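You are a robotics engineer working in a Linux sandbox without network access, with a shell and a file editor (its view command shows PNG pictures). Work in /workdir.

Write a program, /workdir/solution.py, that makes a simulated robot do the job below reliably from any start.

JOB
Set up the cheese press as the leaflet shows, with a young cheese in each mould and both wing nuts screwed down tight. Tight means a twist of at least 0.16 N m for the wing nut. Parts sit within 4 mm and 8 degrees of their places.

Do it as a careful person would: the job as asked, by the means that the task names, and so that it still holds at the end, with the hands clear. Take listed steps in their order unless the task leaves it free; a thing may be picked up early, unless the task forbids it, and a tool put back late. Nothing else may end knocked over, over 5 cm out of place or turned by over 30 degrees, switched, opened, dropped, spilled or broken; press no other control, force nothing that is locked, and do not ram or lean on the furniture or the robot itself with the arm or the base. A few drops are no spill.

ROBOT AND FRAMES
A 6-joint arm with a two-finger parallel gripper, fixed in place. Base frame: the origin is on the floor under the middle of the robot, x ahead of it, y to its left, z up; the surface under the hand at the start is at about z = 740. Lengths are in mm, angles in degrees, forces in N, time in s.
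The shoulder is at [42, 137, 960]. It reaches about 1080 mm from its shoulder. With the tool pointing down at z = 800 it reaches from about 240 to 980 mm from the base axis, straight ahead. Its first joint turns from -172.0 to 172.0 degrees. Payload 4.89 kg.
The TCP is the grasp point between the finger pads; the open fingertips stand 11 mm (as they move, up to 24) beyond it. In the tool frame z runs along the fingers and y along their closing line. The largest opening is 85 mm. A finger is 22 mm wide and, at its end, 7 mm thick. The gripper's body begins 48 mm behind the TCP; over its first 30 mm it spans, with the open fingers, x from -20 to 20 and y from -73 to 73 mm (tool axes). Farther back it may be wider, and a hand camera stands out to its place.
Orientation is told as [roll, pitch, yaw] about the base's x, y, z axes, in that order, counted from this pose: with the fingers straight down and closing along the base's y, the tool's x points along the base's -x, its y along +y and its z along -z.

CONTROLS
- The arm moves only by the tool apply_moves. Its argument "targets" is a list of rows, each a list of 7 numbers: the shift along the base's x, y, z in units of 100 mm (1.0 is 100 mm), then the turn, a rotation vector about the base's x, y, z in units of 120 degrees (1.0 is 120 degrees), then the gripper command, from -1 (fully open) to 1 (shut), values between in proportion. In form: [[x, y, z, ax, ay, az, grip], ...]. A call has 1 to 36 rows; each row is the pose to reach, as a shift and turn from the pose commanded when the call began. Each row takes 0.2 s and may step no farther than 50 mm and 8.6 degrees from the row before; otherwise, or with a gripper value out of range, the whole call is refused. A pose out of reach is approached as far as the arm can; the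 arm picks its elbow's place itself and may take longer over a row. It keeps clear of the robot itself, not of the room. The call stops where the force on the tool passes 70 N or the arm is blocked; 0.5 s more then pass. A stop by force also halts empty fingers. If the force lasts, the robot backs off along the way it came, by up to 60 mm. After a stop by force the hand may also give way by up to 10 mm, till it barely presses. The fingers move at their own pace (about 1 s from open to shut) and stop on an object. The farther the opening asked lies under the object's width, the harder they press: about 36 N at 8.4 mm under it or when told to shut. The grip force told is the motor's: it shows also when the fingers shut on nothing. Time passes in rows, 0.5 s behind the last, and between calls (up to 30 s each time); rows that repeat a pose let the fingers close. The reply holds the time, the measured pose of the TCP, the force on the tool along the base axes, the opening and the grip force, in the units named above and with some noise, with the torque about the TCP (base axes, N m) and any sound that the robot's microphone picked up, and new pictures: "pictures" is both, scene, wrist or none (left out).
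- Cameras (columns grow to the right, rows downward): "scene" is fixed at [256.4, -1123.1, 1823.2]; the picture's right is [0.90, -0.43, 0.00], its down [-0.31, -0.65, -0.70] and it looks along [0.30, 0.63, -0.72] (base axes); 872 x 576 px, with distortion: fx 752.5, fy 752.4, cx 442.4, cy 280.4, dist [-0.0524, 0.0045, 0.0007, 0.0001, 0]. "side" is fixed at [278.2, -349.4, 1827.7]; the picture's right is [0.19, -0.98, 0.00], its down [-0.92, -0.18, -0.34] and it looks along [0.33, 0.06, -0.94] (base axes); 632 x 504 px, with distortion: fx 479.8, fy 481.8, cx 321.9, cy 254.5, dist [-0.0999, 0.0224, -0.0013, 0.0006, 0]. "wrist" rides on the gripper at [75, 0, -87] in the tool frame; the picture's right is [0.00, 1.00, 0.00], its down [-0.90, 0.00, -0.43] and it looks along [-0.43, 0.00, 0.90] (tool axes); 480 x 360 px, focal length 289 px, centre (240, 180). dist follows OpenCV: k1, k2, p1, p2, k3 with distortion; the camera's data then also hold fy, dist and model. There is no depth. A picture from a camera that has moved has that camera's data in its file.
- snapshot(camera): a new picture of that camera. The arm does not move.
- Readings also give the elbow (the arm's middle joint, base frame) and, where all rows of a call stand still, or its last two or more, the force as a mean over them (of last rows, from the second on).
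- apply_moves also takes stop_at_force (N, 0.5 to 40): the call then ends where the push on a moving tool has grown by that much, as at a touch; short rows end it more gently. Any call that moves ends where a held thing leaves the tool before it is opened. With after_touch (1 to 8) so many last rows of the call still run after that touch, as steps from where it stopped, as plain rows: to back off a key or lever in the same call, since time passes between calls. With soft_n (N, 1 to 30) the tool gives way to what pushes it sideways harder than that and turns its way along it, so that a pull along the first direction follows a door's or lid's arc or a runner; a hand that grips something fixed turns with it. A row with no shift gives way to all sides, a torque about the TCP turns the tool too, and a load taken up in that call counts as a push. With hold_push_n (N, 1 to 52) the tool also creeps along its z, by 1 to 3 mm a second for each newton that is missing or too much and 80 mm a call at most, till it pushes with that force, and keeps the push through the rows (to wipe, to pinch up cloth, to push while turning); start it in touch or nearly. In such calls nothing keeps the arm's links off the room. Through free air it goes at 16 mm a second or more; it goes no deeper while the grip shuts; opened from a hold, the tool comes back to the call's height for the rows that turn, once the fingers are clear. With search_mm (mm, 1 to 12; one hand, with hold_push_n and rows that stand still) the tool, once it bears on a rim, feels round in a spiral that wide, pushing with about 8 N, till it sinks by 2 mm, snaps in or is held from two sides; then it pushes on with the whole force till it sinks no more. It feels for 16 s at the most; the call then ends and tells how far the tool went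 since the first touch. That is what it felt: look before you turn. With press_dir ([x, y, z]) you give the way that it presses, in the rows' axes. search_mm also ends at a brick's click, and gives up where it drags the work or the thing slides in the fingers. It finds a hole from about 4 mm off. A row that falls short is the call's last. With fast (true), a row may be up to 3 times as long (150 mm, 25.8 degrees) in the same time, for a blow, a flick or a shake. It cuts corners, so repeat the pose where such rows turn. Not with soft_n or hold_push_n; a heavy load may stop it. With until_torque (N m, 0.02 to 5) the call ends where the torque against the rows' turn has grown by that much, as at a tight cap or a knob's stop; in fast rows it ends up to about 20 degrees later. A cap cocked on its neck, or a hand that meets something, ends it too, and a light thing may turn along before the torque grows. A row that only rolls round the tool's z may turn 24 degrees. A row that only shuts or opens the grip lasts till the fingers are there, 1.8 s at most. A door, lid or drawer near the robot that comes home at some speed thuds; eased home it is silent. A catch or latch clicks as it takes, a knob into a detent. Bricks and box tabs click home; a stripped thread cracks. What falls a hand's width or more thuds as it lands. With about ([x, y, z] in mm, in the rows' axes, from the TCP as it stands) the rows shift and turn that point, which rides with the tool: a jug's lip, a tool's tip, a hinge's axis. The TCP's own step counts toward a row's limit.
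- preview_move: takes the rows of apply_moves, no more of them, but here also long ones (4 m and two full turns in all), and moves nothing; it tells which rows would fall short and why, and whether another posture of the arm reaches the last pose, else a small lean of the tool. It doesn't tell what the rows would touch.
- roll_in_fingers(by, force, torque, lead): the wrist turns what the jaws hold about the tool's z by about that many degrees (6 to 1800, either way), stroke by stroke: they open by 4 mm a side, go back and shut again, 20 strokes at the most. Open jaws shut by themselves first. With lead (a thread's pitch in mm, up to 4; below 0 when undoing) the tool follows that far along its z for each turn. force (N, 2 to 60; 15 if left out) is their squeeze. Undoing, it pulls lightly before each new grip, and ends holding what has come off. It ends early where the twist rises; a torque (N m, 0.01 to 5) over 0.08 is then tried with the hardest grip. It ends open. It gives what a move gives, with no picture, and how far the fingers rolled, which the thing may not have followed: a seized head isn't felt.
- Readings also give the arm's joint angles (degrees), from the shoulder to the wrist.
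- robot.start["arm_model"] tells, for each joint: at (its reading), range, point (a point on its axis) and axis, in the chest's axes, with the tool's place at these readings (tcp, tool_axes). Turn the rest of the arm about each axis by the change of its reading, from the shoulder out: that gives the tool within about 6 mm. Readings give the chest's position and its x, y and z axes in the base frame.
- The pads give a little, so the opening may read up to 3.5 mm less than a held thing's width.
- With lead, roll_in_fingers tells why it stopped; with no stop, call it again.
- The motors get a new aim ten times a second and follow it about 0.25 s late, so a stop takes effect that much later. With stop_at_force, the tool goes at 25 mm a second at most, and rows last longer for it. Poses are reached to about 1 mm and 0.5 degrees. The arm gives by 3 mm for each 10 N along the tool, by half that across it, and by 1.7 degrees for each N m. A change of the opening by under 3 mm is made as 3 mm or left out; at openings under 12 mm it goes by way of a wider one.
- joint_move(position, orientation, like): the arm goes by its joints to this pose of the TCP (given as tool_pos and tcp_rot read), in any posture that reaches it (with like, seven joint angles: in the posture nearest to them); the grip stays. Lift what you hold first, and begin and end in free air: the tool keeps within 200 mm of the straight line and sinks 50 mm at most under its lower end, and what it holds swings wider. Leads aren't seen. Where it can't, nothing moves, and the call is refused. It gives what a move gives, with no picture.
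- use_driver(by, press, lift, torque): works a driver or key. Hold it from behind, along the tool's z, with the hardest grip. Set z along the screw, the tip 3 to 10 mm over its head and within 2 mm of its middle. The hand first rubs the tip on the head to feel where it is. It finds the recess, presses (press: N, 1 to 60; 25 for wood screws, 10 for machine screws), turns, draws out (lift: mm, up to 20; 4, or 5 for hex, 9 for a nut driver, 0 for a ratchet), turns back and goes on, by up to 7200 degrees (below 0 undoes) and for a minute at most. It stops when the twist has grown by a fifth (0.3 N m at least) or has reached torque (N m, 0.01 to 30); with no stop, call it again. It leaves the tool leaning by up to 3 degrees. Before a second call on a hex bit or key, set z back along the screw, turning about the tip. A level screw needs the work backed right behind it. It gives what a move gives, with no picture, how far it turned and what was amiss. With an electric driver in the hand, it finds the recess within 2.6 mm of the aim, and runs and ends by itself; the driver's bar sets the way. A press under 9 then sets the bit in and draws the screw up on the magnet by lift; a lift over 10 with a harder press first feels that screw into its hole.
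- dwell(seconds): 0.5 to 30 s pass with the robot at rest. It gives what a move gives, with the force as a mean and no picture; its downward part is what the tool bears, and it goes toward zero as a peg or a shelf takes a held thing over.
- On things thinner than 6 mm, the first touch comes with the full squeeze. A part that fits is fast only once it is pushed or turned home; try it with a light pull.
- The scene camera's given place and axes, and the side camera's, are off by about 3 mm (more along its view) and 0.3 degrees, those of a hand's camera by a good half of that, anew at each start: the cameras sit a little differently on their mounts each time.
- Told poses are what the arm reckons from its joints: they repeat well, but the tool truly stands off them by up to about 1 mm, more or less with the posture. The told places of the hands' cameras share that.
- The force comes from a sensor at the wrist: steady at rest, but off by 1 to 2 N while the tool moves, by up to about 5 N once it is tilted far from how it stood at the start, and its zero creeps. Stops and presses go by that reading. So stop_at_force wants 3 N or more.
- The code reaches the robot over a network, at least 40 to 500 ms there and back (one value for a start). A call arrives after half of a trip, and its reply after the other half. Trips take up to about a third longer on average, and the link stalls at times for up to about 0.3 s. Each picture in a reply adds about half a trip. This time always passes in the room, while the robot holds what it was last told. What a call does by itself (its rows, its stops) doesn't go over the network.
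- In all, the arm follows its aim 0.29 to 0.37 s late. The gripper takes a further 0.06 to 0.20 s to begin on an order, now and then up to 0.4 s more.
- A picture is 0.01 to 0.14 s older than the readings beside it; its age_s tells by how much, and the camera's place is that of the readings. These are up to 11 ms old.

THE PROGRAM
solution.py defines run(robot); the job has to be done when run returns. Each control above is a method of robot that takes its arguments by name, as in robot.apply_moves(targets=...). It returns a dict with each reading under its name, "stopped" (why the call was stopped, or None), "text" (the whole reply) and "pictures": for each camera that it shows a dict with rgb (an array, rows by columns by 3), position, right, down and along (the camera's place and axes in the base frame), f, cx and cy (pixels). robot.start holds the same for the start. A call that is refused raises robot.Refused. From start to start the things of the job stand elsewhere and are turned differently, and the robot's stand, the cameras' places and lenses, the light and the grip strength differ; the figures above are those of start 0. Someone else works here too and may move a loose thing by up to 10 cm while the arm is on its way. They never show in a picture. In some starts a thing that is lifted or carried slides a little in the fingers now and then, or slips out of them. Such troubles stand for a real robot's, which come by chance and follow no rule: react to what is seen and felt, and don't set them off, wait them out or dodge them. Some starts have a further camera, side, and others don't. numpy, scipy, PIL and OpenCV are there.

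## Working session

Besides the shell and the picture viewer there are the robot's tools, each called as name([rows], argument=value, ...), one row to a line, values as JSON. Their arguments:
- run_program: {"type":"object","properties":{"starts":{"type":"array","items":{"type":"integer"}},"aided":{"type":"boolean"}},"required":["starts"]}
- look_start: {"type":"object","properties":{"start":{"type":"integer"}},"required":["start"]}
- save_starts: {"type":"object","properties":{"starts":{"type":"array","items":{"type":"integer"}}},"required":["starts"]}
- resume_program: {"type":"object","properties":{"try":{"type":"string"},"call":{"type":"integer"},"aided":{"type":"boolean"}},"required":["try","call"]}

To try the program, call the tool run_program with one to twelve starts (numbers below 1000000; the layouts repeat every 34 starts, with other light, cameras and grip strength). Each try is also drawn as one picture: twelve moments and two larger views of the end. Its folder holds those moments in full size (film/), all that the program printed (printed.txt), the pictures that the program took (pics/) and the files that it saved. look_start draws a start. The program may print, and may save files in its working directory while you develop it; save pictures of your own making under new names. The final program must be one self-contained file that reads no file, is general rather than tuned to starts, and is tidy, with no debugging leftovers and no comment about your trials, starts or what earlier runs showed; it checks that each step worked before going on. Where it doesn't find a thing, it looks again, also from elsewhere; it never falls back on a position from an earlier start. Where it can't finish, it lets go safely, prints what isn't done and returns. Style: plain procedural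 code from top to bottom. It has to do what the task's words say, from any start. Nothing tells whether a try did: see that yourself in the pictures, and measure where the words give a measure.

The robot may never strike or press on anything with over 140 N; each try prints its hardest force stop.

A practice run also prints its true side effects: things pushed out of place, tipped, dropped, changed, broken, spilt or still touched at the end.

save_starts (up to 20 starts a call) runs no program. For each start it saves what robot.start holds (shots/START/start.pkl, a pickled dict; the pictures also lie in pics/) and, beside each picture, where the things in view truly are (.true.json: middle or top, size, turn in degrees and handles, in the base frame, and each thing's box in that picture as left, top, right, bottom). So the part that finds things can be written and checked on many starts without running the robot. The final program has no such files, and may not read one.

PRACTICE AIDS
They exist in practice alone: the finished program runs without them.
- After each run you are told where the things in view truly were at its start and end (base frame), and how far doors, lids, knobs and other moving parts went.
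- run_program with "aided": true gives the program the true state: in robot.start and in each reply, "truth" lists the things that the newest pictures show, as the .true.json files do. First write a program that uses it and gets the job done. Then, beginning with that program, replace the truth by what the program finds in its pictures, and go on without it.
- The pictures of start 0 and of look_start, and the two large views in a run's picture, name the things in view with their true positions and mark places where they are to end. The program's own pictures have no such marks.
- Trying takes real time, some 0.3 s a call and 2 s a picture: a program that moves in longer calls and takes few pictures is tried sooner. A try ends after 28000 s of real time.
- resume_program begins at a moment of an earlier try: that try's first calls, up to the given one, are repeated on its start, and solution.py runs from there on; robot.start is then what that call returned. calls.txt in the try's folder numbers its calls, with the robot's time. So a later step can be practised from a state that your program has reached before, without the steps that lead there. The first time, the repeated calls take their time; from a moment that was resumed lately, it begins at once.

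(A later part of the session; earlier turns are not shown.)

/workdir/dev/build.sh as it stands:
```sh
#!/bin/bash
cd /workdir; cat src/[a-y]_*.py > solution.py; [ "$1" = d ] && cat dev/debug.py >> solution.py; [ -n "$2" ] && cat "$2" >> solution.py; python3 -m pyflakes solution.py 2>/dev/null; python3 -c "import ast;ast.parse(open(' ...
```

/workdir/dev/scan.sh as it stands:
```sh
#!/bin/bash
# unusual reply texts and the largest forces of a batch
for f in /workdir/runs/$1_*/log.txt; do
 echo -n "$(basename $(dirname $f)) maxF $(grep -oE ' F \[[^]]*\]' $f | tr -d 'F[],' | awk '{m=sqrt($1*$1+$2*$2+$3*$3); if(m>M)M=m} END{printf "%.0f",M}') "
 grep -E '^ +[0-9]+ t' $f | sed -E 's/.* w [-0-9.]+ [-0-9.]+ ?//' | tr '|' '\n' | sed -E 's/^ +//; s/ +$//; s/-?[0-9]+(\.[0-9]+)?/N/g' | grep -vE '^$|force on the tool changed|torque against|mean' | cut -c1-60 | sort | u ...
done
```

run_program(starts=[20,9,21,2,27], aided=true)

```text
start 20: the program ran to its end; ended at 684 s after 341 calls; force stops 0; side effects: press mould2 on the floor; picture: runs/040_start20/film.png
truly, at the start (base frame, mm): cheese press slate middle [673.0, 350.0, 834.0], turned -90.0 degrees; whey tray middle [455.0, 444.0, 750.0], turned -105.0 degrees; cheese mould middle [452.0, 615.0, 775.0], turned 152.0 degrees; young cheese middle [638.0, 670.0, 760.0], turned 82.0 degrees; beech follower middle [895.0, 557.0, 768.0], turned -68.0 degrees; press spring middle [614.0, 576.0, 756.0], turned -154.0 degrees; cheese mould middle [413.0, 268.0, 775.0], turned 142.0 degrees; young cheese middle [681.0, 135.0, 760.0], turned -105.0 degrees; beech follower middle [498.0, 18.0, 768.0], turned 169.0 degrees; press spring middle [566.0, 35.0, 756.0], turned 48.0 degrees; oak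 press bar middle [911.0, 314.0, 748.0], turned -145.0 degrees; wing nut middle [565.0, 346.0, 749.0], turned 101.0 degrees; wing nut middle [677.0, 61.0, 749.0], turned -79.0 degrees; cheese press leaflet middle [887.0, -14.0, 873.0], turned -91.0 degrees
truly, at the end (base frame, mm): cheese press slate middle [673.0, 350.0, 834.0], turned -90.0 degrees; whey tray middle [455.0, 444.0, 750.0], turned -105.0 degrees; cheese mould middle [452.0, 615.0, 775.0], turned 152.0 degrees; young cheese middle [638.0, 670.0, 760.0], turned 82.0 degrees; beech follower middle [470.0, 227.0, 768.0], turned -78.0 degrees; press spring middle [614.0, 576.0, 756.0], turned -154.0 degrees; cheese mould middle [322.0, 778.0, 30.0], turned -112.0 degrees; young cheese middle [548.0, 150.0, 760.0], turned 64.0 degrees; beech follower middle [543.0, -15.0, 768.0], turned 153.0 degrees; press spring middle [566.0, 35.0, 756.0], turned 48.0 degrees; oak press bar middle [911.0, 314.0, 748.0], turned -145.0 degrees; wing nut middle [546.0, 376.0, 751.0], turned 78.0 degrees; wing nut middle [673.0, 99.0, 751.0], turned -157.0 degrees
DROP mould far=False call 46
T: the mould has left the fingers.
T: not found: mould.
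DROP follower far=True call 131
T: the follower has left the fingers.
  take follower r899 w52 at6 tilt0 lean0 c140
  take follower r492 w28 at46 tilt35 lean0 c157
DROP cheese far=False call 188
T: the cheese has left the fingers.
  take cheese r580 w40 at20 tilt-42 lean0 c197
  take cheese r510 w51 at26.5 tilt30 lean0 c214
T: the wing nut has shifted.
T: the wing nut is not where it was.
DROP follower far=False call 311
T: the follower has left the fingers.
Gave up: enough.
sim 683.5 cpu 73

start 9: the program ran to its end; ended at 545 s after 280 calls; force stops 0; side effects: none; picture: runs/040_start9/film.png
truly, at the start (base frame, mm): cheese press slate middle [689.0, 226.0, 834.0], turned -89.0 degrees; whey tray middle [501.0, 357.0, 750.0], turned -90.0 degrees; cheese mould middle [695.0, 623.0, 775.0], turned -123.0 degrees; young cheese middle [999.0, 333.0, 760.0], turned -17.0 degrees; beech follower middle [945.0, 211.0, 768.0], turned 69.0 degrees; press spring middle [870.0, 454.0, 756.0], turned 119.0 degrees; cheese mould middle [756.0, -5.0, 775.0], turned 100.0 degrees; young cheese middle [497.0, 90.0, 760.0], turned -153.0 degrees; beech follower middle [500.0, 186.0, 768.0], turned -43.0 degrees; press spring middle [664.0, -98.0, 756.0], turned 174.0 degrees; oak press bar middle [811.0, 268.0, 748.0], turned -92.0 degrees; wing nut middle [690.0, 445.0, 749.0], turned 97.0 degrees; wing nut middle [845.0, 79.0, 749.0], turned 98.0 degrees
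truly, at the end (base frame, mm): cheese press slate middle [689.0, 226.0, 834.0], turned -89.0 degrees; whey tray middle [501.0, 357.0, 750.0], turned -90.0 degrees; cheese mould middle [680.0, 592.0, 775.0], turned -122.0 degrees; young cheese middle [639.0, 1.0, 760.0], turned -53.0 degrees; beech follower middle [945.0, 211.0, 768.0], turned 69.0 degrees; press spring middle [765.0, 501.0, 756.0], turned 88.0 degrees; cheese mould middle [756.0, -5.0, 775.0], turned 100.0 degrees; young cheese middle [539.0, 76.0, 760.0], turned 51.0 degrees; beech follower middle [496.0, 188.0, 768.0], turned -35.0 degrees; press spring middle [664.0, -98.0, 756.0], turned 174.0 degrees; oak press bar middle [811.0, 268.0, 748.0], turned -92.0 degrees; wing nut middle [638.0, 476.0, 751.0], turned 51.0 degrees; wing nut middle [687.0, 429.0, 751.0], turned 38.0 degrees
DROP mould far=False call 46
T: the mould has left the fingers.
T: the follower has left the fingers.
DROP cheese far=True call 86
T: the cheese has left the fingers.
DROP cheese far=False call 145
T: the cheese has left the fingers.
  take cheese r547 w51 at26.5 tilt-36 lean24 c166
  take cheese r482 w51 at26.5 tilt35 lean0 c183
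Gave up: enough.
sim 544.5 cpu 37

start 21: the program ran to its end; ended at 460 s after 241 calls; force stops 0; side effects: none; picture: runs/040_start21/film.png
truly, at the start (base frame, mm): cheese press slate middle [781.0, 225.0, 834.0], turned -94.0 degrees; whey tray middle [648.0, 200.0, 750.0], turned -90.0 degrees; cheese mould middle [725.0, 527.0, 775.0], turned 103.0 degrees; young cheese middle [638.0, 395.0, 760.0], turned -27.0 degrees; beech follower middle [911.0, 482.0, 768.0], turned -119.0 degrees; press spring middle [739.0, 403.0, 756.0], turned 59.0 degrees; cheese mould middle [734.0, -82.0, 775.0], turned -83.0 degrees; young cheese middle [584.0, -52.0, 760.0], turned -1.0 degrees; beech follower middle [538.0, 118.0, 768.0], turned 57.0 degrees; press spring middle [658.0, 0.0, 756.0], turned -28.0 degrees; oak press bar middle [906.0, 185.0, 748.0], turned -94.0 degrees; wing nut middle [865.0, 565.0, 749.0], turned -72.0 degrees; wing nut middle [879.0, -12.0, 749.0], turned -13.0 degrees
truly, at the end (base frame, mm): cheese press slate middle [781.0, 225.0, 834.0], turned -94.0 degrees; whey tray middle [648.0, 200.0, 750.0], turned -90.0 degrees; cheese mould middle [725.0, 527.0, 775.0], turned 103.0 degrees; young cheese middle [653.0, 390.0, 760.0], turned -40.0 degrees; beech follower middle [731.0, 24.0, 768.0], turned -132.0 degrees; press spring middle [739.0, 403.0, 756.0], turned 59.0 degrees; cheese mould middle [754.0, -88.0, 775.0], turned -78.0 degrees; young cheese middle [584.0, -52.0, 760.0], turned -1.0 degrees; beech follower middle [697.0, -81.0, 768.0], turned 1.0 degrees; press spring middle [658.0, 0.0, 756.0], turned -28.0 degrees; oak press bar middle [906.0, 185.0, 748.0], turned -94.0 degrees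; wing nut middle [608.0, 56.0, 751.0], turned -14.0 degrees; wing nut middle [831.0, 49.0, 751.0], turned -180.0 degrees
T: the mould has left the fingers.
DROP follower far=True call 64
T: the follower has left the fingers.
DROP cheese far=False call 103
T: the cheese has left the fingers.
DROP follower far=False call 168
T: the follower has left the fingers.
  take follower r553 w59 at28 tilt-38 lean0 c177
  take follower r753 w28 at46 tilt35 lean0 c194
T: the follower is not where it was.
Gave up: enough.
sim 459.6 cpu 34

start 2: the program ran to its end; ended at 368 s after 203 calls; force stops 0; side effects: none; picture: runs/040_start2/film.png
truly, at the start (base frame, mm): cheese press slate middle [739.0, 261.0, 834.0], turned -88.0 degrees; whey tray middle [498.0, 192.0, 750.0], turned 20.0 degrees; cheese mould middle [626.0, 508.0, 775.0], turned 18.0 degrees; young cheese middle [805.0, 561.0, 760.0], turned 49.0 degrees; beech follower middle [483.0, 377.0, 768.0], turned 126.0 degrees; press spring middle [643.0, 437.0, 756.0], turned 112.0 degrees; cheese mould middle [614.0, -43.0, 775.0], turned -44.0 degrees; young cheese middle [751.0, 66.0, 760.0], turned -14.0 degrees; beech follower middle [584.0, 74.0, 768.0], turned 175.0 degrees; press spring middle [621.0, -137.0, 756.0], turned 101.0 degrees; oak press bar middle [887.0, 336.0, 748.0], turned -80.0 degrees; wing nut middle [770.0, 462.0, 749.0], turned -91.0 degrees; wing nut middle [785.0, -65.0, 749.0], turned 127.0 degrees
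truly, at the end (base frame, mm): cheese press slate middle [739.0, 261.0, 834.0], turned -88.0 degrees; whey tray middle [498.0, 192.0, 750.0], turned 20.0 degrees; cheese mould middle [626.0, 508.0, 775.0], turned 18.0 degrees; young cheese middle [589.0, 361.0, 760.0], turned 52.0 degrees; beech follower middle [483.0, 377.0, 768.0], turned 126.0 degrees; press spring middle [643.0, 437.0, 756.0], turned 112.0 degrees; cheese mould middle [587.0, -88.0, 775.0], turned -44.0 degrees; young cheese middle [740.0, 36.0, 760.0], turned 16.0 degrees; beech follower middle [587.0, -33.0, 768.0], turned -137.0 degrees; press spring middle [621.0, -137.0, 756.0], turned 101.0 degrees; oak press bar middle [887.0, 336.0, 748.0], turned -80.0 degrees; wing nut middle [598.0, 81.0, 751.0], turned -116.0 degrees; wing nut middle [712.0, -73.0, 751.0], turned 170.0 degrees
T: the mould is not where it was.
DROP follower far=False call 58
T: the follower has left the fingers.
DROP cheese far=True call 80
T: the cheese has left the fingers.
DROP cheese far=False call 135
T: the cheese has left the fingers.
  take cheese r708 w40 at20 tilt-36 lean0 c144
  take cheese r681 w51 at26.5 tilt30 lean0 c162
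Gave up: enough.
sim 367.5 cpu 27

start 27: the program ran to its end; ended at 613 s after 308 calls; force stops 0; side effects: none; picture: runs/040_start27/film.png
truly, at the start (base frame, mm): cheese press slate middle [730.0, 214.0, 834.0], turned -86.0 degrees; whey tray middle [525.0, 184.0, 750.0], turned -143.0 degrees; cheese mould middle [512.0, 420.0, 775.0], turned -55.0 degrees; young cheese middle [619.0, 571.0, 760.0], turned -142.0 degrees; beech follower middle [850.0, 564.0, 768.0], turned -16.0 degrees; press spring middle [710.0, 433.0, 756.0], turned 10.0 degrees; cheese mould middle [681.0, 4.0, 775.0], turned -34.0 degrees; young cheese middle [744.0, -143.0, 760.0], turned -47.0 degrees; beech follower middle [587.0, -106.0, 768.0], turned 103.0 degrees; press spring middle [594.0, -4.0, 756.0], turned -92.0 degrees; oak press bar middle [855.0, 233.0, 748.0], turned -87.0 degrees; wing nut middle [773.0, 504.0, 749.0], turned 58.0 degrees; wing nut middle [981.0, 214.0, 749.0], turned 31.0 degrees
truly, at the end (base frame, mm): cheese press slate middle [730.0, 214.0, 834.0], turned -86.0 degrees; whey tray middle [525.0, 184.0, 750.0], turned -143.0 degrees; cheese mould middle [515.0, 440.0, 775.0], turned -54.0 degrees; young cheese middle [630.0, 540.0, 760.0], turned -138.0 degrees; beech follower middle [630.0, 439.0, 768.0], turned -18.0 degrees; press spring middle [710.0, 433.0, 756.0], turned 10.0 degrees; cheese mould middle [681.0, 4.0, 775.0], turned -34.0 degrees; young cheese middle [744.0, -143.0, 760.0], turned -47.0 degrees; beech follower middle [620.0, -69.0, 768.0], turned 139.0 degrees; press spring middle [594.0, -4.0, 756.0], turned -92.0 degrees; oak press bar middle [855.0, 233.0, 748.0], turned -87.0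 degrees; wing nut middle [590.0, 368.0, 751.0], turned -73.0 degrees; wing nut middle [602.0, 97.0, 751.0], turned 18.0 degrees
DROP mould far=False call 46
T: the mould has left the fingers.
DROP follower far=False call 69
T: the follower has left the fingers.
  take follower r626 w59 at28 tilt-36 lean0 c78
  take follower r577 w28 at46 tilt30 lean0 c95
DROP cheese far=False call 128
T: the cheese has left the fingers.
  take cheese r790 w51 at26.5 tilt-36 lean24 c137
  take cheese r784 w51 at26.5 tilt35 lean0 c156
DROP follower far=True call 204
T: the follower has left the fingers.
  take follower r834 w28 at46 tilt0 lean0 c213
  take follower r718 w28 at46 tilt35 lean0 c230
Gave up: enough.
sim 612.6 cpu 31
```

```bash
cd /workdir; dev/scan.sh 040; cp -r src src_041; dev/build.sh d
```

```text
040_start2 maxF 7 [3 heard: thud] 
040_start20 maxF 4 [3 heard: thud] [1 heard: thud, thud] 
040_start21 maxF 8 [2 heard: thud] [1 stopped in row N: the held thing left the tool; the commande] 
040_start27 maxF 8 [3 heard: thud] 
040_start9 maxF 4 [3 heard: thud] [1 stopped in row N: the held thing left the tool; the commande] 
1741 solution.py
```

run_program(starts=[274,276,277,279,280,281,283,284,286,287,289,294])

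```text
start 274: the program ran to its end; ended at 1179 s after 549 calls; force stops 0; side effects: none; picture: runs/041_start274/film.png
truly, at the start (base frame, mm): cheese press slate middle [739.0, 261.0, 834.0], turned -88.0 degrees; whey tray middle [498.0, 192.0, 750.0], turned 20.0 degrees; cheese mould middle [626.0, 508.0, 775.0], turned 18.0 degrees; young cheese middle [805.0, 561.0, 760.0], turned 49.0 degrees; beech follower middle [483.0, 377.0, 768.0], turned 126.0 degrees; press spring middle [643.0, 437.0, 756.0], turned 112.0 degrees; cheese mould middle [614.0, -43.0, 775.0], turned -44.0 degrees; young cheese middle [751.0, 66.0, 760.0], turned -14.0 degrees; beech follower middle [584.0, 74.0, 768.0], turned 175.0 degrees; press spring middle [621.0, -137.0, 756.0], turned 101.0 degrees; oak press bar middle [887.0, 336.0, 748.0], turned -80.0 degrees; wing nut middle [770.0, 462.0, 749.0], turned -91.0 degrees; wing nut middle [785.0, -65.0, 749.0], turned 127.0 degrees
truly, at the end (base frame, mm): cheese press slate middle [739.0, 261.0, 834.0], turned -88.0 degrees; whey tray middle [739.0, 261.0, 776.0], turned 92.0 degrees; cheese mould middle [737.0, 307.0, 805.0], turned -13.0 degrees; young cheese middle [737.0, 306.0, 794.0], turned 3.0 degrees; beech follower middle [737.0, 306.0, 842.0], turned 106.0 degrees; press spring middle [734.0, 376.0, 902.0], turned 102.0 degrees; cheese mould middle [741.0, 216.0, 805.0], turned 6.0 degrees; young cheese middle [741.0, 216.0, 794.0], turned -13.0 degrees; beech follower middle [741.0, 216.0, 842.0], turned -161.0 degrees; press spring middle [743.0, 144.0, 902.0], turned 131.0 degrees; oak press bar middle [739.0, 260.0, 878.0], turned -88.0 degrees; wing nut middle [734.0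, 376.0, 930.0], turned 31.0 degrees; wing nut middle [743.0, 145.0, 930.0], turned -165.0 degrees
Trouble: the wing nut lies otherwise than it seemed.
Trouble: the cheese has left the fingers.
wing nut tightened to 0.26 N m
wing nut tightened to 0.26 N m
The press is set up.
sim 1178.2 cpu 35

start 276: the program ran to its end; ended at 1058 s after 492 calls; force stops 0; side effects: none; picture: runs/041_start276/film.png
truly, at the start (base frame, mm): cheese press slate middle [664.0, 289.0, 834.0], turned -90.0 degrees; whey tray middle [432.0, 270.0, 750.0], turned 63.0 degrees; cheese mould middle [421.0, 490.0, 775.0], turned 172.0 degrees; young cheese middle [641.0, 561.0, 760.0], turned -101.0 degrees; beech follower middle [853.0, 556.0, 768.0], turned 154.0 degrees; press spring middle [781.0, 354.0, 756.0], turned 94.0 degrees; cheese mould middle [439.0, -3.0, 775.0], turned 54.0 degrees; young cheese middle [765.0, -90.0, 760.0], turned 49.0 degrees; beech follower middle [601.0, 6.0, 768.0], turned 63.0 degrees; press spring middle [663.0, 15.0, 756.0], turned 95.0 degrees; oak press bar middle [780.0, 135.0, 748.0], turned -92.0 degrees; wing nut middle [926.0, 400.0, 749.0], turned -131.0 degrees; wing nut middle [574.0, 119.0, 749.0], turned 8.0 degrees; cheese press leaflet middle [930.0, -75.0, 873.0], turned -89.0 degrees
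truly, at the end (base frame, mm): cheese press slate middle [663.0, 289.0, 834.0], turned -90.0 degrees; whey tray middle [663.0, 289.0, 776.0], turned 89.0 degrees; cheese mould middle [664.0, 333.0, 805.0], turned 133.0 degrees; young cheese middle [665.0, 333.0, 794.0], turned -129.0 degrees; beech follower middle [664.0, 333.0, 842.0], turned 149.0 degrees; press spring middle [664.0, 405.0, 902.0], turned 105.0 degrees; cheese mould middle [662.0, 245.0, 805.0], turned 115.0 degrees; young cheese middle [662.0, 244.0, 794.0], turned 100.0 degrees; beech follower middle [662.0, 244.0, 842.0], turned 103.0 degrees; press spring middle [662.0, 172.0, 902.0], turned 109.0 degrees; oak press bar middle [663.0, 288.0, 878.0], turned -90.0 degrees; wing nut middle [664.0, 405.0, 930.0], turned 41.0 degrees; wing nut middle [662.0, 173.0, 930.0], turned 25.0 degrees
wing nut tightened to 0.25 N m
wing nut tightened to 0.25 N m
The press is set up.
sim 1057.4 cpu 27

start 277: the program ran to its end; ended at 965 s after 502 calls; force stops 0; side effects: none; picture: runs/041_start277/film.png
truly, at the start (base frame, mm): cheese press slate middle [673.0, 250.0, 834.0], turned -90.0 degrees; whey tray middle [434.0, 336.0, 750.0], turned -2.0 degrees; cheese mould middle [764.0, 482.0, 775.0], turned -70.0 degrees; young cheese middle [492.0, 636.0, 760.0], turned 34.0 degrees; beech follower middle [426.0, 460.0, 768.0], turned 81.0 degrees; press spring middle [561.0, 256.0, 756.0], turned 145.0 degrees; cheese mould middle [461.0, 136.0, 775.0], turned -32.0 degrees; young cheese middle [629.0, 21.0, 760.0], turned 60.0 degrees; beech follower middle [509.0, -116.0, 768.0], turned 159.0 degrees; press spring middle [630.0, -114.0, 756.0], turned -112.0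 degrees; oak press bar middle [850.0, 418.0, 748.0], turned -90.0 degrees; wing nut middle [661.0, 584.0, 749.0], turned 25.0 degrees; wing nut middle [720.0, -65.0, 749.0], turned 69.0 degrees; cheese press leaflet middle [922.0, -50.0, 873.0], turned -101.0 degrees
truly, at the end (base frame, mm): cheese press slate middle [673.0, 250.0, 834.0], turned -90.0 degrees; whey tray middle [673.0, 250.0, 776.0], turned -90.0 degrees; cheese mould middle [673.0, 295.0, 805.0], turned -89.0 degrees; young cheese middle [673.0, 294.0, 794.0], turned -15.0 degrees; beech follower middle [673.0, 294.0, 842.0], turned 51.0 degrees; press spring middle [673.0, 366.0, 902.0], turned 164.0 degrees; cheese mould middle [673.0, 204.0, 805.0], turned 8.0 degrees; young cheese middle [674.0, 203.0, 794.0], turned 90.0 degrees; beech follower middle [672.0, 203.0, 842.0], turned -151.0 degrees; press spring middle [672.0, 133.0, 902.0], turned -91.0 degrees; oak press bar middle [673.0, 249.0, 878.0], turned -90.0 degrees; wing nut middle [673.0, 366.0, 930.0], turned -139.0 degrees; wing nut middle [673.0, 134.0, 930.0], turned -158.0 degrees
wing nut tightened to 0.26 N m
wing nut tightened to 0.27 N m
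The press is set up.
sim 965.2 cpu 27

start 279: the program ran to its end; ended at 1032 s after 480 calls; force stops 0; side effects: none; picture: runs/041_start279/film.png
truly, at the start (base frame, mm): cheese press slate middle [679.0, 216.0, 834.0], turned -94.0 degrees; whey tray middle [453.0, 169.0, 750.0], turned 29.0 degrees; cheese mould middle [640.0, 437.0, 775.0], turned -2.0 degrees; young cheese middle [740.0, 518.0, 760.0], turned -31.0 degrees; beech follower middle [505.0, 432.0, 768.0], turned -163.0 degrees; press spring middle [605.0, 589.0, 756.0], turned -94.0 degrees; cheese mould middle [538.0, 11.0, 775.0], turned 92.0 degrees; young cheese middle [656.0, -108.0, 760.0], turned -121.0 degrees; beech follower middle [754.0, -203.0, 768.0], turned -71.0 degrees; press spring middle [687.0, 27.0, 756.0], turned -93.0 degrees; oak press bar middle [810.0, 261.0, 748.0], turned -87.0 degrees; wing nut middle [738.0, 402.0, 749.0], turned -90.0 degrees; wing nut middle [617.0, -1.0, 749.0], turned -137.0 degrees
truly, at the end (base frame, mm): cheese press slate middle [679.0, 216.0, 834.0], turned -94.0 degrees; whey tray middle [679.0, 215.0, 776.0], turned 86.0 degrees; cheese mould middle [682.0, 259.0, 805.0], turned -34.0 degrees; young cheese middle [681.0, 259.0, 794.0], turned -61.0 degrees; beech follower middle [682.0, 260.0, 842.0], turned 169.0 degrees; press spring middle [686.0, 332.0, 902.0], turned -113.0 degrees; cheese mould middle [676.0, 170.0, 805.0], turned 121.0 degrees; young cheese middle [677.0, 171.0, 794.0], turned -79.0 degrees; beech follower middle [675.0, 171.0, 842.0], turned -41.0 degrees; press spring middle [670.0, 101.0, 902.0], turned -84.0 degrees; oak press bar middle [679.0, 216.0, 878.0], turned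 -94.0 degrees; wing nut middle [687.0, 331.0, 930.0], turned 37.0 degrees; wing nut middle [670.0, 100.0, 930.0], turned -162.0 degrees
Trouble: the mould has left the fingers.
wing nut tightened to 0.25 N m
wing nut tightened to 0.27 N m
The press is set up.
sim 1031.7 cpu 27

start 280: the program ran to its end; ended at 1149 s after 541 calls; force stops 0; side effects: none; picture: runs/041_start280/film.png
truly, at the start (base frame, mm): cheese press slate middle [723.0, 250.0, 834.0], turned -90.0 degrees; whey tray middle [466.0, 213.0, 750.0], turned 6.0 degrees; cheese mould middle [588.0, 409.0, 775.0], turned -126.0 degrees; young cheese middle [791.0, 468.0, 760.0], turned 0.0 degrees; beech follower middle [581.0, 563.0, 768.0], turned -142.0 degrees; press spring middle [881.0, 238.0, 756.0], turned 59.0 degrees; cheese mould middle [689.0, -8.0, 775.0], turned 99.0 degrees; young cheese middle [808.0, -31.0, 760.0], turned -86.0 degrees; beech follower middle [598.0, 29.0, 768.0], turned -178.0 degrees; press spring middle [604.0, 139.0, 756.0], turned -151.0 degrees; oak press bar middle [827.0, 240.0, 748.0], turned -91.0 degrees; wing nut middle [902.0, 414.0, 749.0], turned 39.0 degrees; wing nut middle [601.0, -37.0, 749.0], turned 176.0 degrees
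truly, at the end (base frame, mm): cheese press slate middle [723.0, 250.0, 834.0], turned -90.0 degrees; whey tray middle [723.0, 250.0, 776.0], turned -90.0 degrees; cheese mould middle [723.0, 294.0, 805.0], turned -156.0 degrees; young cheese middle [723.0, 295.0, 794.0], turned -43.0 degrees; beech follower middle [723.0, 294.0, 842.0], turned 178.0 degrees; press spring middle [723.0, 365.0, 902.0], turned 69.0 degrees; cheese mould middle [722.0, 205.0, 805.0], turned 149.0 degrees; young cheese middle [722.0, 205.0, 794.0], turned -47.0 degrees; beech follower middle [722.0, 205.0, 842.0], turned -148.0 degrees; press spring middle [723.0, 134.0, 902.0], turned -156.0 degrees; oak press bar middle [723.0, 250.0, 878.0], turned -90.0 degrees; wing nut middle [723.0, 366.0, 930.0], turned -144.0 degrees; wing nut middle [723.0, 134.0, 930.0], turned -161.0 degrees
Trouble: the tray has left the fingers.
wing nut tightened to 0.25 N m
wing nut tightened to 0.25 N m
The press is set up.
sim 1148.5 cpu 29

start 281: the program ran to its end; ended at 1136 s after 596 calls; force stops 0; side effects: none; picture: runs/041_start281/film.png
truly, at the start (base frame, mm): cheese press slate middle [689.0, 226.0, 834.0], turned -89.0 degrees; whey tray middle [501.0, 357.0, 750.0], turned -90.0 degrees; cheese mould middle [695.0, 623.0, 775.0], turned -123.0 degrees; young cheese middle [999.0, 333.0, 760.0], turned -17.0 degrees; beech follower middle [945.0, 211.0, 768.0], turned 69.0 degrees; press spring middle [870.0, 454.0, 756.0], turned 119.0 degrees; cheese mould middle [756.0, -5.0, 775.0], turned 100.0 degrees; young cheese middle [497.0, 90.0, 760.0], turned -153.0 degrees; beech follower middle [500.0, 186.0, 768.0], turned -43.0 degrees; press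 spring middle [664.0, -98.0, 756.0], turned 174.0 degrees; oak press bar middle [811.0, 268.0, 748.0], turned -92.0 degrees; wing nut middle [690.0, 445.0, 749.0], turned 97.0 degrees; wing nut middle [845.0, 79.0, 749.0], turned 98.0 degrees
truly, at the end (base frame, mm): cheese press slate middle [689.0, 226.0, 834.0], turned -89.0 degrees; whey tray middle [690.0, 226.0, 776.0], turned -90.0 degrees; cheese mould middle [689.0, 271.0, 805.0], turned -163.0 degrees; young cheese middle [690.0, 181.0, 794.0], turned 0.0 degrees; beech follower middle [690.0, 271.0, 842.0], turned 80.0 degrees; press spring middle [688.0, 342.0, 902.0], turned 118.0 degrees; cheese mould middle [690.0, 181.0, 805.0], turned 150.0 degrees; young cheese middle [689.0, 271.0, 794.0], turned -142.0 degrees; beech follower middle [690.0, 181.0, 842.0], turned -33.0 degrees; press spring middle [691.0, 110.0, 902.0], turned -167.0 degrees; oak press bar middle [690.0, 226.0, 878.0], turned -89.0 degrees; wing nut middle [688.0, 342.0, 930.0], turned -142.0 degrees; wing nut middle [691.0, 110.0, 930.0], turned 16.0 degrees
Trouble: the wing nut lies otherwise than it seemed.
Trouble: the wing nut has shifted.
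wing nut tightened to 0.27 N m
wing nut tightened to 0.25 N m
The press is set up.
sim 1135.6 cpu 35

start 283: the program ran to its end; ended at 1103 s after 561 calls; force stops 0; side effects: none; picture: runs/041_start283/film.png
truly, at the start (base frame, mm): cheese press slate middle [734.0, 266.0, 834.0], turned -92.0 degrees; whey tray middle [529.0, 203.0, 750.0], turned -145.0 degrees; cheese mould middle [918.0, 571.0, 775.0], turned -168.0 degrees; young cheese middle [640.0, 682.0, 760.0], turned -5.0 degrees; beech follower middle [560.0, 350.0, 768.0], turned -50.0 degrees; press spring middle [725.0, 443.0, 756.0], turned -29.0 degrees; cheese mould middle [631.0, 22.0, 775.0], turned -150.0 degrees; young cheese middle [468.0, -12.0, 760.0], turned 143.0 degrees; beech follower middle [838.0, -55.0, 768.0], turned 168.0 degrees; press spring middle [772.0, -87.0, 756.0], turned -36.0 degrees; oak press bar middle [858.0, 306.0, 748.0], turned -87.0 degrees; wing nut middle [814.0, 527.0, 749.0], turned -118.0 degrees; wing nut middle [764.0, 48.0, 749.0], turned 155.0 degrees
truly, at the end (base frame, mm): cheese press slate middle [734.0, 266.0, 834.0], turned -92.0 degrees; whey tray middle [734.0, 265.0, 776.0], turned -92.0 degrees; cheese mould middle [735.0, 309.0, 805.0], turned -154.0 degrees; young cheese middle [735.0, 309.0, 794.0], turned -38.0 degrees; beech follower middle [736.0, 310.0, 842.0], turned -69.0 degrees; press spring middle [738.0, 382.0, 902.0], turned -33.0 degrees; cheese mould middle [733.0, 220.0, 805.0], turned -110.0 degrees; young cheese middle [733.0, 220.0, 794.0], turned 173.0 degrees; beech follower middle [733.0, 220.0, 842.0], turned -172.0 degrees; press spring middle [730.0, 150.0, 902.0],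 turned -17.0 degrees; oak press bar middle [735.0, 266.0, 878.0], turned -92.0 degrees; wing nut middle [738.0, 382.0, 930.0], turned -146.0 degrees; wing nut middle [730.0, 150.0, 930.0], turned 19.0 degrees
Trouble: the mould has shifted.
wing nut tightened to 0.27 N m
wing nut tightened to 0.28 N m
The press is set up.
sim 1102.4 cpu 33

start 284: the program ran to its end; ended at 1110 s after 550 calls; force stops 0; side effects: none; picture: runs/041_start284/film.png
truly, at the start (base frame, mm): cheese press slate middle [637.0, 217.0, 834.0], turned -89.0 degrees; whey tray middle [377.0, 267.0, 750.0], turned -168.0 degrees; cheese mould middle [524.0, 456.0, 775.0], turned -109.0 degrees; young cheese middle [740.0, 529.0, 760.0], turned 128.0 degrees; beech follower middle [541.0, 641.0, 768.0], turned 89.0 degrees; press spring middle [791.0, 273.0, 756.0], turned 107.0 degrees; cheese mould middle [467.0, -80.0, 775.0], turned -168.0 degrees; young cheese middle [570.0, -147.0, 760.0], turned -168.0 degrees; beech follower middle [424.0, 143.0, 768.0], turned 123.0 degrees; press spring middle [516.0, 312.0, 756.0], turned 18.0 degrees; oak press bar middle [738.0, 250.0, 748.0], turned -90.0 degrees; wing nut middle [427.0, 561.0, 749.0], turned -168.0 degrees; wing nut middle [699.0, -135.0, 749.0], turned -124.0 degrees; cheese press leaflet middle [889.0, -77.0, 873.0], turned -94.0 degrees
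truly, at the end (base frame, mm): cheese press slate middle [637.0, 217.0, 834.0], turned -89.0 degrees; whey tray middle [636.0, 218.0, 776.0], turned 91.0 degrees; cheese mould middle [634.0, 262.0, 805.0], turned -149.0 degrees; young cheese middle [633.0, 262.0, 794.0], turned -25.0 degrees; beech follower middle [635.0, 263.0, 842.0], turned 59.0 degrees; press spring middle [640.0, 102.0, 902.0], turned 101.0 degrees; cheese mould middle [637.0, 174.0, 805.0], turned -130.0 degrees; young cheese middle [637.0, 175.0, 794.0], turned -111.0 degrees; beech follower middle [636.0, 175.0, 842.0], turned 129.0 degrees; press spring middle [634.0, 332.0, 902.0], turned 18.0 degrees; oak press bar middle [637.0, 218.0, 878.0], turned -88.0 degrees; wing nut middle [634.0, 333.0, 930.0], turned -20.0 degrees; wing nut middle [639.0, 101.0, 930.0], turned -161.0 degrees
Trouble: the mould is not where it was.
Trouble: the cheese has left the fingers.
wing nut tightened to 0.25 N m
wing nut tightened to 0.26 N m
The press is set up.
sim 1110.2 cpu 28

start 286: the program ran to its end; ended at 947 s after 478 calls; force stops 0; side effects: none; picture: runs/041_start286/film.png
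truly, at the start (base frame, mm): cheese press slate middle [684.0, -6.0, 834.0], turned -86.0 degrees; whey tray middle [471.0, -71.0, 750.0], turned 4.0 degrees; cheese mould middle [516.0, 233.0, 775.0], turned 56.0 degrees; young cheese middle [686.0, 362.0, 760.0], turned 71.0 degrees; beech follower middle [539.0, 113.0, 768.0], turned 88.0 degrees; press spring middle [910.0, 136.0, 756.0], turned 160.0 degrees; cheese mould middle [552.0, -217.0, 775.0], turned -30.0 degrees; young cheese middle [666.0, -467.0, 760.0], turned -93.0 degrees; beech follower middle [608.0, -339.0, 768.0], turned 63.0 degrees; press spring middle [480.0, -344.0, 756.0], turned -173.0 degrees; oak press bar middle [799.0, -48.0, 748.0], turned -92.0 degrees; wing nut middle [435.0, 51.0, 749.0], turned 100.0 degrees; wing nut middle [918.0, -28.0, 749.0], turned 175.0 degrees
truly, at the end (base frame, mm): cheese press slate middle [684.0, -6.0, 834.0], turned -86.0 degrees; whey tray middle [683.0, -6.0, 776.0], turned 94.0 degrees; cheese mould middle [679.0, 39.0, 805.0], turned 26.0 degrees; young cheese middle [678.0, 40.0, 794.0], turned 36.0 degrees; beech follower middle [679.0, 39.0, 842.0], turned 78.0 degrees; press spring middle [677.0, 109.0, 902.0], turned 168.0 degrees; cheese mould middle [686.0, -51.0, 805.0], turned 39.0 degrees; young cheese middle [686.0, -51.0, 794.0], turned -52.0 degrees; beech follower middle [686.0, -51.0, 842.0], turned 93.0 degrees; press spring middle [691.0, -122.0, 902.0], turned -143.0 degrees; oak press bar middle [684.0, -6.0, 878.0], turned -86.0 degrees; wing nut middle [676.0, 110.0, 930.0], turned 20.0 degrees; wing nut middle [691.0, -121.0, 930.0], turned 179.0 degrees
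wing nut tightened to 0.26 N m
wing nut tightened to 0.26 N m
The press is set up.
sim 946.6 cpu 26

start 287: the program ran to its end; ended at 1094 s after 536 calls; force stops 0; side effects: none; picture: runs/041_start287/film.png
truly, at the start (base frame, mm): cheese press slate middle [722.0, 316.0, 834.0], turned -91.0 degrees; whey tray middle [462.0, 439.0, 750.0], turned 104.0 degrees; cheese mould middle [697.0, 616.0, 775.0], turned 139.0 degrees; young cheese middle [630.0, 518.0, 760.0], turned -65.0 degrees; beech follower middle [945.0, 398.0, 768.0], turned -39.0 degrees; press spring middle [613.0, 639.0, 756.0], turned -46.0 degrees; cheese mould middle [573.0, 272.0, 775.0], turned -81.0 degrees; young cheese middle [662.0, -2.0, 760.0], turned -160.0 degrees; beech follower middle [741.0, 111.0, 768.0], turned -173.0 degrees; press spring middle [471.0, 137.0, 756.0], turned 54.0 degrees; oak press bar middle [833.0, 363.0, 748.0], turned -92.0 degrees; wing nut middle [764.0, 509.0, 749.0], turned -128.0 degrees; wing nut middle [764.0, -14.0, 749.0], turned 9.0 degrees
truly, at the end (base frame, mm): cheese press slate middle [722.0, 316.0, 834.0], turned -91.0 degrees; whey tray middle [721.0, 316.0, 776.0], turned 89.0 degrees; cheese mould middle [721.0, 361.0, 805.0], turned 108.0 degrees; young cheese middle [720.0, 361.0, 794.0], turned -97.0 degrees; beech follower middle [722.0, 271.0, 842.0], turned -39.0 degrees; press spring middle [724.0, 431.0, 902.0], turned -65.0 degrees; cheese mould middle [721.0, 270.0, 805.0], turned -62.0 degrees; young cheese middle [721.0, 270.0, 794.0], turned -126.0 degrees; beech follower middle [722.0, 361.0, 842.0], turned -153.0 degrees; press spring middle [720.0, 199.0, 902.0], turned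 65.0 degrees; oak press bar middle [722.0, 316.0, 878.0], turned -91.0 degrees; wing nut middle [724.0, 432.0, 930.0], turned -138.0 degrees; wing nut middle [720.0, 200.0, 930.0], turned -153.0 degrees
Trouble: the wing nut is not where it was.
wing nut tightened to 0.26 N m
wing nut tightened to 0.25 N m
The press is set up.
sim 1093.2 cpu 30

start 289: the program ran to its end; ended at 989 s after 511 calls; force stops 0; side effects: none; picture: runs/041_start289/film.png
truly, at the start (base frame, mm): cheese press slate middle [792.0, 176.0, 834.0], turned -88.0 degrees; whey tray middle [499.0, 78.0, 750.0], turned 105.0 degrees; cheese mould middle [635.0, 249.0, 775.0], turned -22.0 degrees; young cheese middle [811.0, 396.0, 760.0], turned -125.0 degrees; beech follower middle [693.0, 639.0, 768.0], turned -105.0 degrees; press spring middle [716.0, 412.0, 756.0], turned -107.0 degrees; cheese mould middle [680.0, -154.0, 775.0], turned -53.0 degrees; young cheese middle [546.0, -159.0, 760.0], turned -168.0 degrees; beech follower middle [803.0, -38.0, 768.0], turned -42.0 degrees; press spring middle [924.0, 142.0, 756.0], turned 50.0 degrees; oak press bar middle [912.0, 547.0, 748.0], turned -86.0 degrees; wing nut middle [777.0, 480.0, 749.0], turned 122.0 degrees; wing nut middle [650.0, 88.0, 749.0], turned -97.0 degrees
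truly, at the end (base frame, mm): cheese press slate middle [792.0, 177.0, 834.0], turned -88.0 degrees; whey tray middle [792.0, 176.0, 776.0], turned 92.0 degrees; cheese mould middle [791.0, 221.0, 805.0], turned -32.0 degrees; young cheese middle [791.0, 220.0, 794.0], turned -115.0 degrees; beech follower middle [791.0, 221.0, 842.0], turned -134.0 degrees; press spring middle [788.0, 292.0, 902.0], turned -114.0 degrees; cheese mould middle [793.0, 132.0, 805.0], turned 8.0 degrees; young cheese middle [793.0, 133.0, 794.0], turned -118.0 degrees; beech follower middle [793.0, 132.0, 842.0], turned -22.0 degrees; press spring middle [797.0, 60.0, 902.0], turned 40.0 degrees; oak press bar middle [792.0, 177.0, 878.0], turned 92.0 degrees; wing nut middle [788.0, 293.0, 930.0], turned 29.0 degrees; wing nut middle [797.0, 61.0, 930.0], turned -168.0 degrees
wing nut tightened to 0.25 N m
wing nut tightened to 0.27 N m
The press is set up.
sim 989.1 cpu 28

start 294: the program ran to its end; ended at 1185 s after 591 calls; force stops 0; side effects: none; picture: runs/041_start294/film.png
truly, at the start (base frame, mm): cheese press slate middle [807.0, 244.0, 834.0], turned -93.0 degrees; whey tray middle [586.0, 263.0, 750.0], turned -126.0 degrees; cheese mould middle [601.0, 465.0, 775.0], turned 165.0 degrees; young cheese middle [729.0, 553.0, 760.0], turned -118.0 degrees; beech follower middle [995.0, 516.0, 768.0], turned -58.0 degrees; press spring middle [793.0, 683.0, 756.0], turned -136.0 degrees; cheese mould middle [608.0, 76.0, 775.0], turned 167.0 degrees; young cheese middle [842.0, -155.0, 760.0], turned -90.0 degrees; beech follower middle [709.0, 54.0, 768.0], turned 88.0 degrees; press spring middle [810.0, -7.0, 756.0], turned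 -125.0 degrees; oak press bar middle [939.0, 303.0, 748.0], turned -88.0 degrees; wing nut middle [779.0, 478.0, 749.0], turned -76.0 degrees; wing nut middle [860.0, 47.0, 749.0], turned -107.0 degrees
truly, at the end (base frame, mm): cheese press slate middle [807.0, 244.0, 834.0], turned -93.0 degrees; whey tray middle [807.0, 245.0, 776.0], turned -93.0 degrees; cheese mould middle [808.0, 289.0, 805.0], turned 144.0 degrees; young cheese middle [808.0, 288.0, 794.0], turned -150.0 degrees; beech follower middle [808.0, 289.0, 842.0], turned -137.0 degrees; press spring middle [814.0, 361.0, 902.0], turned 20.0 degrees; cheese mould middle [804.0, 199.0, 805.0], turned -160.0 degrees; young cheese middle [804.0, 200.0, 794.0], turned -51.0 degrees; beech follower middle [805.0, 199.0, 842.0], turned 98.0 degrees; press spring middle [802.0, 129.0, 902.0], turned -114.0 degrees; oak press bar middle [808.0, 245.0, 878.0], turned -93.0 degrees; wing nut middle [813.0, 360.0, 930.0], turned -145.0 degrees; wing nut middle [801.0, 129.0, 930.0], turned -9.0 degrees
Trouble: the tray has left the fingers.
Trouble: the cheese has left the fingers.
wing nut tightened to 0.25 N m
wing nut tightened to 0.25 N m
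The press is set up.
sim 1184.5 cpu 41
```

```bash
cd /workdir; dev/scan.sh 038 | cut -c1-220; dev/scan.sh 041 | cut -c1-220; diff -r src src_041 && echo same; dev/build.sh; python3 -m pyflakes solution.py; grep -n -i -E "open\(|pickle|truth|debug|trial|earlier|start [0-9]|TODO|imwrite|sleep" solution.py; grep -n "print(" solution.py; awk 'length>125' solution.py | wc -l; python3 - <<'E'
import ast,re
s=open('/workdir/solution.py').read(); t=ast.parse(s)
names=[n.name for n in t.body if isinstance(n,ast.FunctionDef)]+[x.id for n in t.body if isinstance(n,ast.Assign) for tt in n.targets for x in ast.walk(tt) if isinstance(x,ast.Name)]
print('unused:',[n for n in names if len(re.findall(r'\b'+n+r'\b',s))<2])
E
```

```text
038_start238 maxF 5 [1 stopped in row N: it sank and bears again, or is held from t] [2 stopped in row N: the torque grew by the amount asked; the c] [1 the tool went since the first touch: [N, N, N]] 
038_start239 maxF 5 [1 stopped in row N: the held thing left the tool; the commande] [2 stopped in row N: the torque grew by the amount asked; the c] 
038_start241 maxF 9 [1 heard: thud] [2 stopped in row N: the held thing left the tool; the commande] [2 stopped in row N: the torque grew by the amount asked; the c] 
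038_start244 maxF 5 [2 stopped in row N: the torque grew by the amount asked; the c] 
038_start248 maxF 6 [2 stopped in row N: it sank and bears again, or is held from t] [2 stopped in row N: the torque grew by the amount asked; the c] [2 the tool went since the first touch: [N, N, N]] 
038_start251 maxF 4 [2 stopped in row N: the torque grew by the amount asked; the c] 
038_start254 maxF 7 [2 stopped in row N: the torque grew by the amount asked; the c] 
038_start256 maxF 5 [1 stopped in row N: it sank and bears again, or is held from t] [1 stopped in row N: the held thing left the tool; the commande] [2 stopped in row N: the torque grew by the amount asked; the c] [1 th
038_start260 maxF 9 [1 heard: thud] [1 stopped in row N: the held thing left the tool; the commande] 
038_start263 maxF 5 [2 stopped in row N: the torque grew by the amount asked; the c] 
038_start267 maxF 5 [2 stopped in row N: the held thing left the tool; the commande] [2 stopped in row N: the torque grew by the amount asked; the c] 
038_start268 maxF 5 [2 stopped in row N: the torque grew by the amount asked; the c] 
041_start274 maxF 10 [1 stopped in row N: it sank and bears again, or is held from t] [1 stopped in row N: the held thing left the tool; the commande] [2 stopped in row N: the torque grew by the amount asked; the c] [1 t
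041_start276 maxF 5 [2 stopped in row N: the torque grew by the amount asked; the c] 
041_start277 maxF 8 [1 stopped in row N: it sank and bears again, or is held from t] [2 stopped in row N: the torque grew by the amount asked; the c] [1 the tool went since the first touch: [N, N, N]] 
041_start279 maxF 6 [1 stopped in row N: the held thing left the tool; the commande] [2 stopped in row N: the torque grew by the amount asked; the c] 
041_start280 maxF 5 [1 stopped in row N: the held thing left the tool; the commande] [2 stopped in row N: the torque grew by the amount asked; the c] 
041_start281 maxF 5 [2 stopped in row N: the torque grew by the amount asked; the c] 
041_start283 maxF 6 [2 stopped in row N: the torque grew by the amount asked; the c] 
041_start284 maxF 6 [1 heard: thud] [2 stopped in row N: it sank and bears again, or is held from t] [1 stopped in row N: the held thing left the tool; the commande] [2 stopped in row N: the torque grew by the amount ask
041_start286 maxF 6 [2 stopped in row N: the torque grew by the amount asked; the c] 
041_start287 maxF 6 [1 stopped in row N: it sank and bears again, or is held from t] [2 stopped in row N: the torque grew by the amount asked; the c] [1 the tool went since the first touch: [N, N, N]] 
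041_start289 maxF 6 [1 stopped in row N: the held thing left the tool; the commande] [2 stopped in row N: the torque grew by the amount asked; the c] 
041_start294 maxF 5 [1 stopped in row N: the held thing left the tool; the commande] [2 stopped in row N: the torque grew by the amount asked; the c] 
same
1669 solution.py
1567:    print(f"wing nut tightened to {torque:.2f} N m")
1595:            print(f"Trouble: {error}.")
1663:        print("The press is set up.")
1665:        print(f"Gave up: {error}. Not done: {'; '.join(dict.fromkeys(step[0] for step in steps))}.")
1669:        print(f"The hand could not withdraw: {error}.")
0
unused: []
python3.13: No module named pyflakes
```

View /workdir/runs/041_start294/film.png

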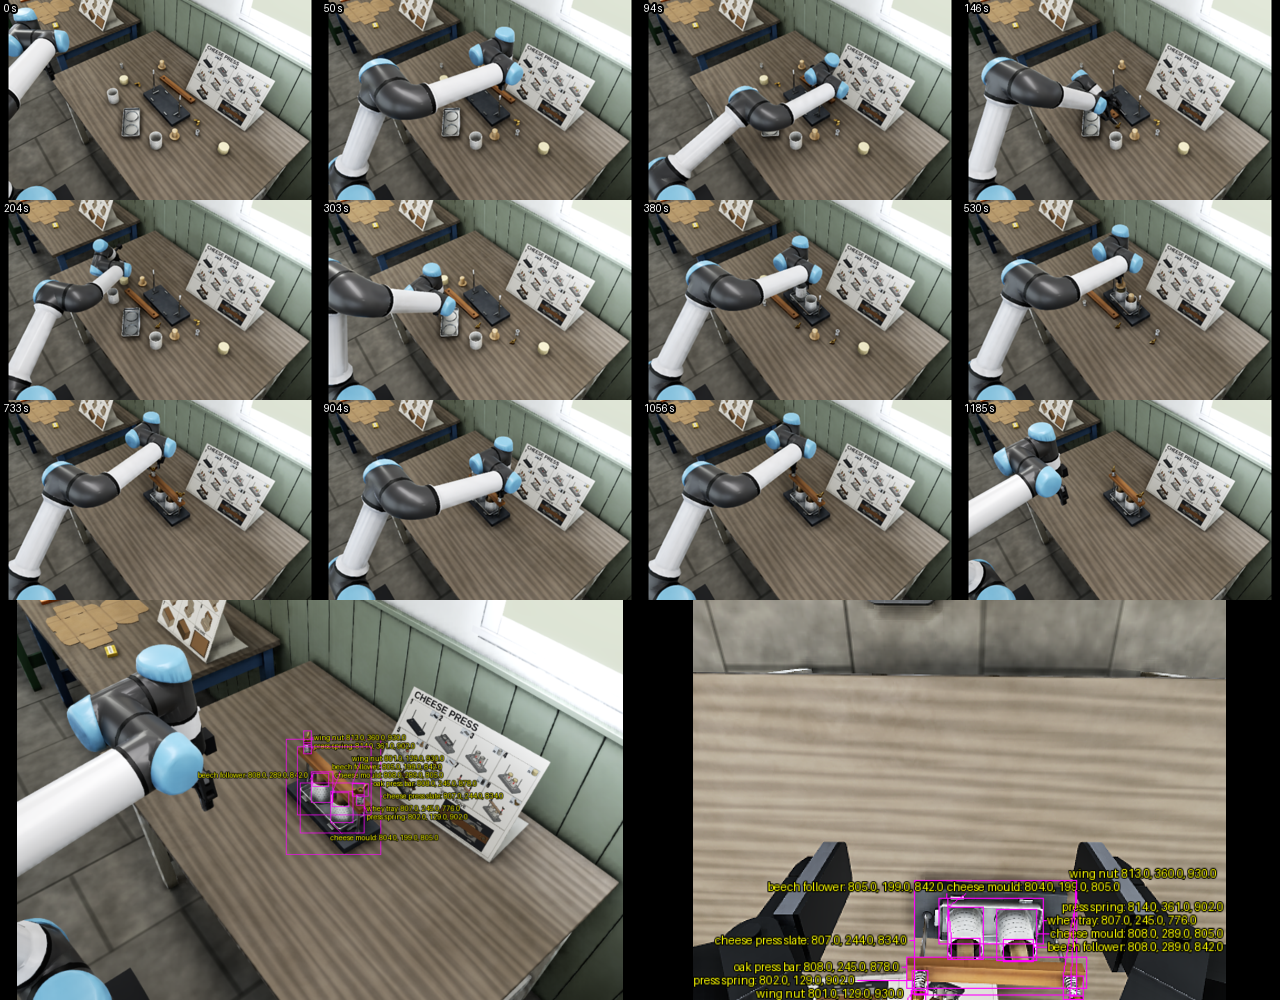

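```bash
cd /workdir; python3 - <<'E'
import symtable,builtins,runpy
s=open('solution.py').read(); g=runpy.run_path('solution.py')
def walk(t):
    for x in t.get_symbols():
        if x.is_global() and x.is_referenced() and x.get_name() not in g and not hasattr(builtins,x.get_name()): print('undefined',t.get_name(),x.get_name())
    for c in t.get_children(): walk(c)
walk(symtable.symtable(s,'solution.py','exec')); print('checked')
E
md5sum solution.py; cp solution.py dev/final_042.py
```

```text
undefined top a
undefined top b
undefined top side
undefined top up
undefined top x
undefined top skew
undefined top out
checked
fdcf2fe1469792da8cc4384f055f13b0  solution.py
```

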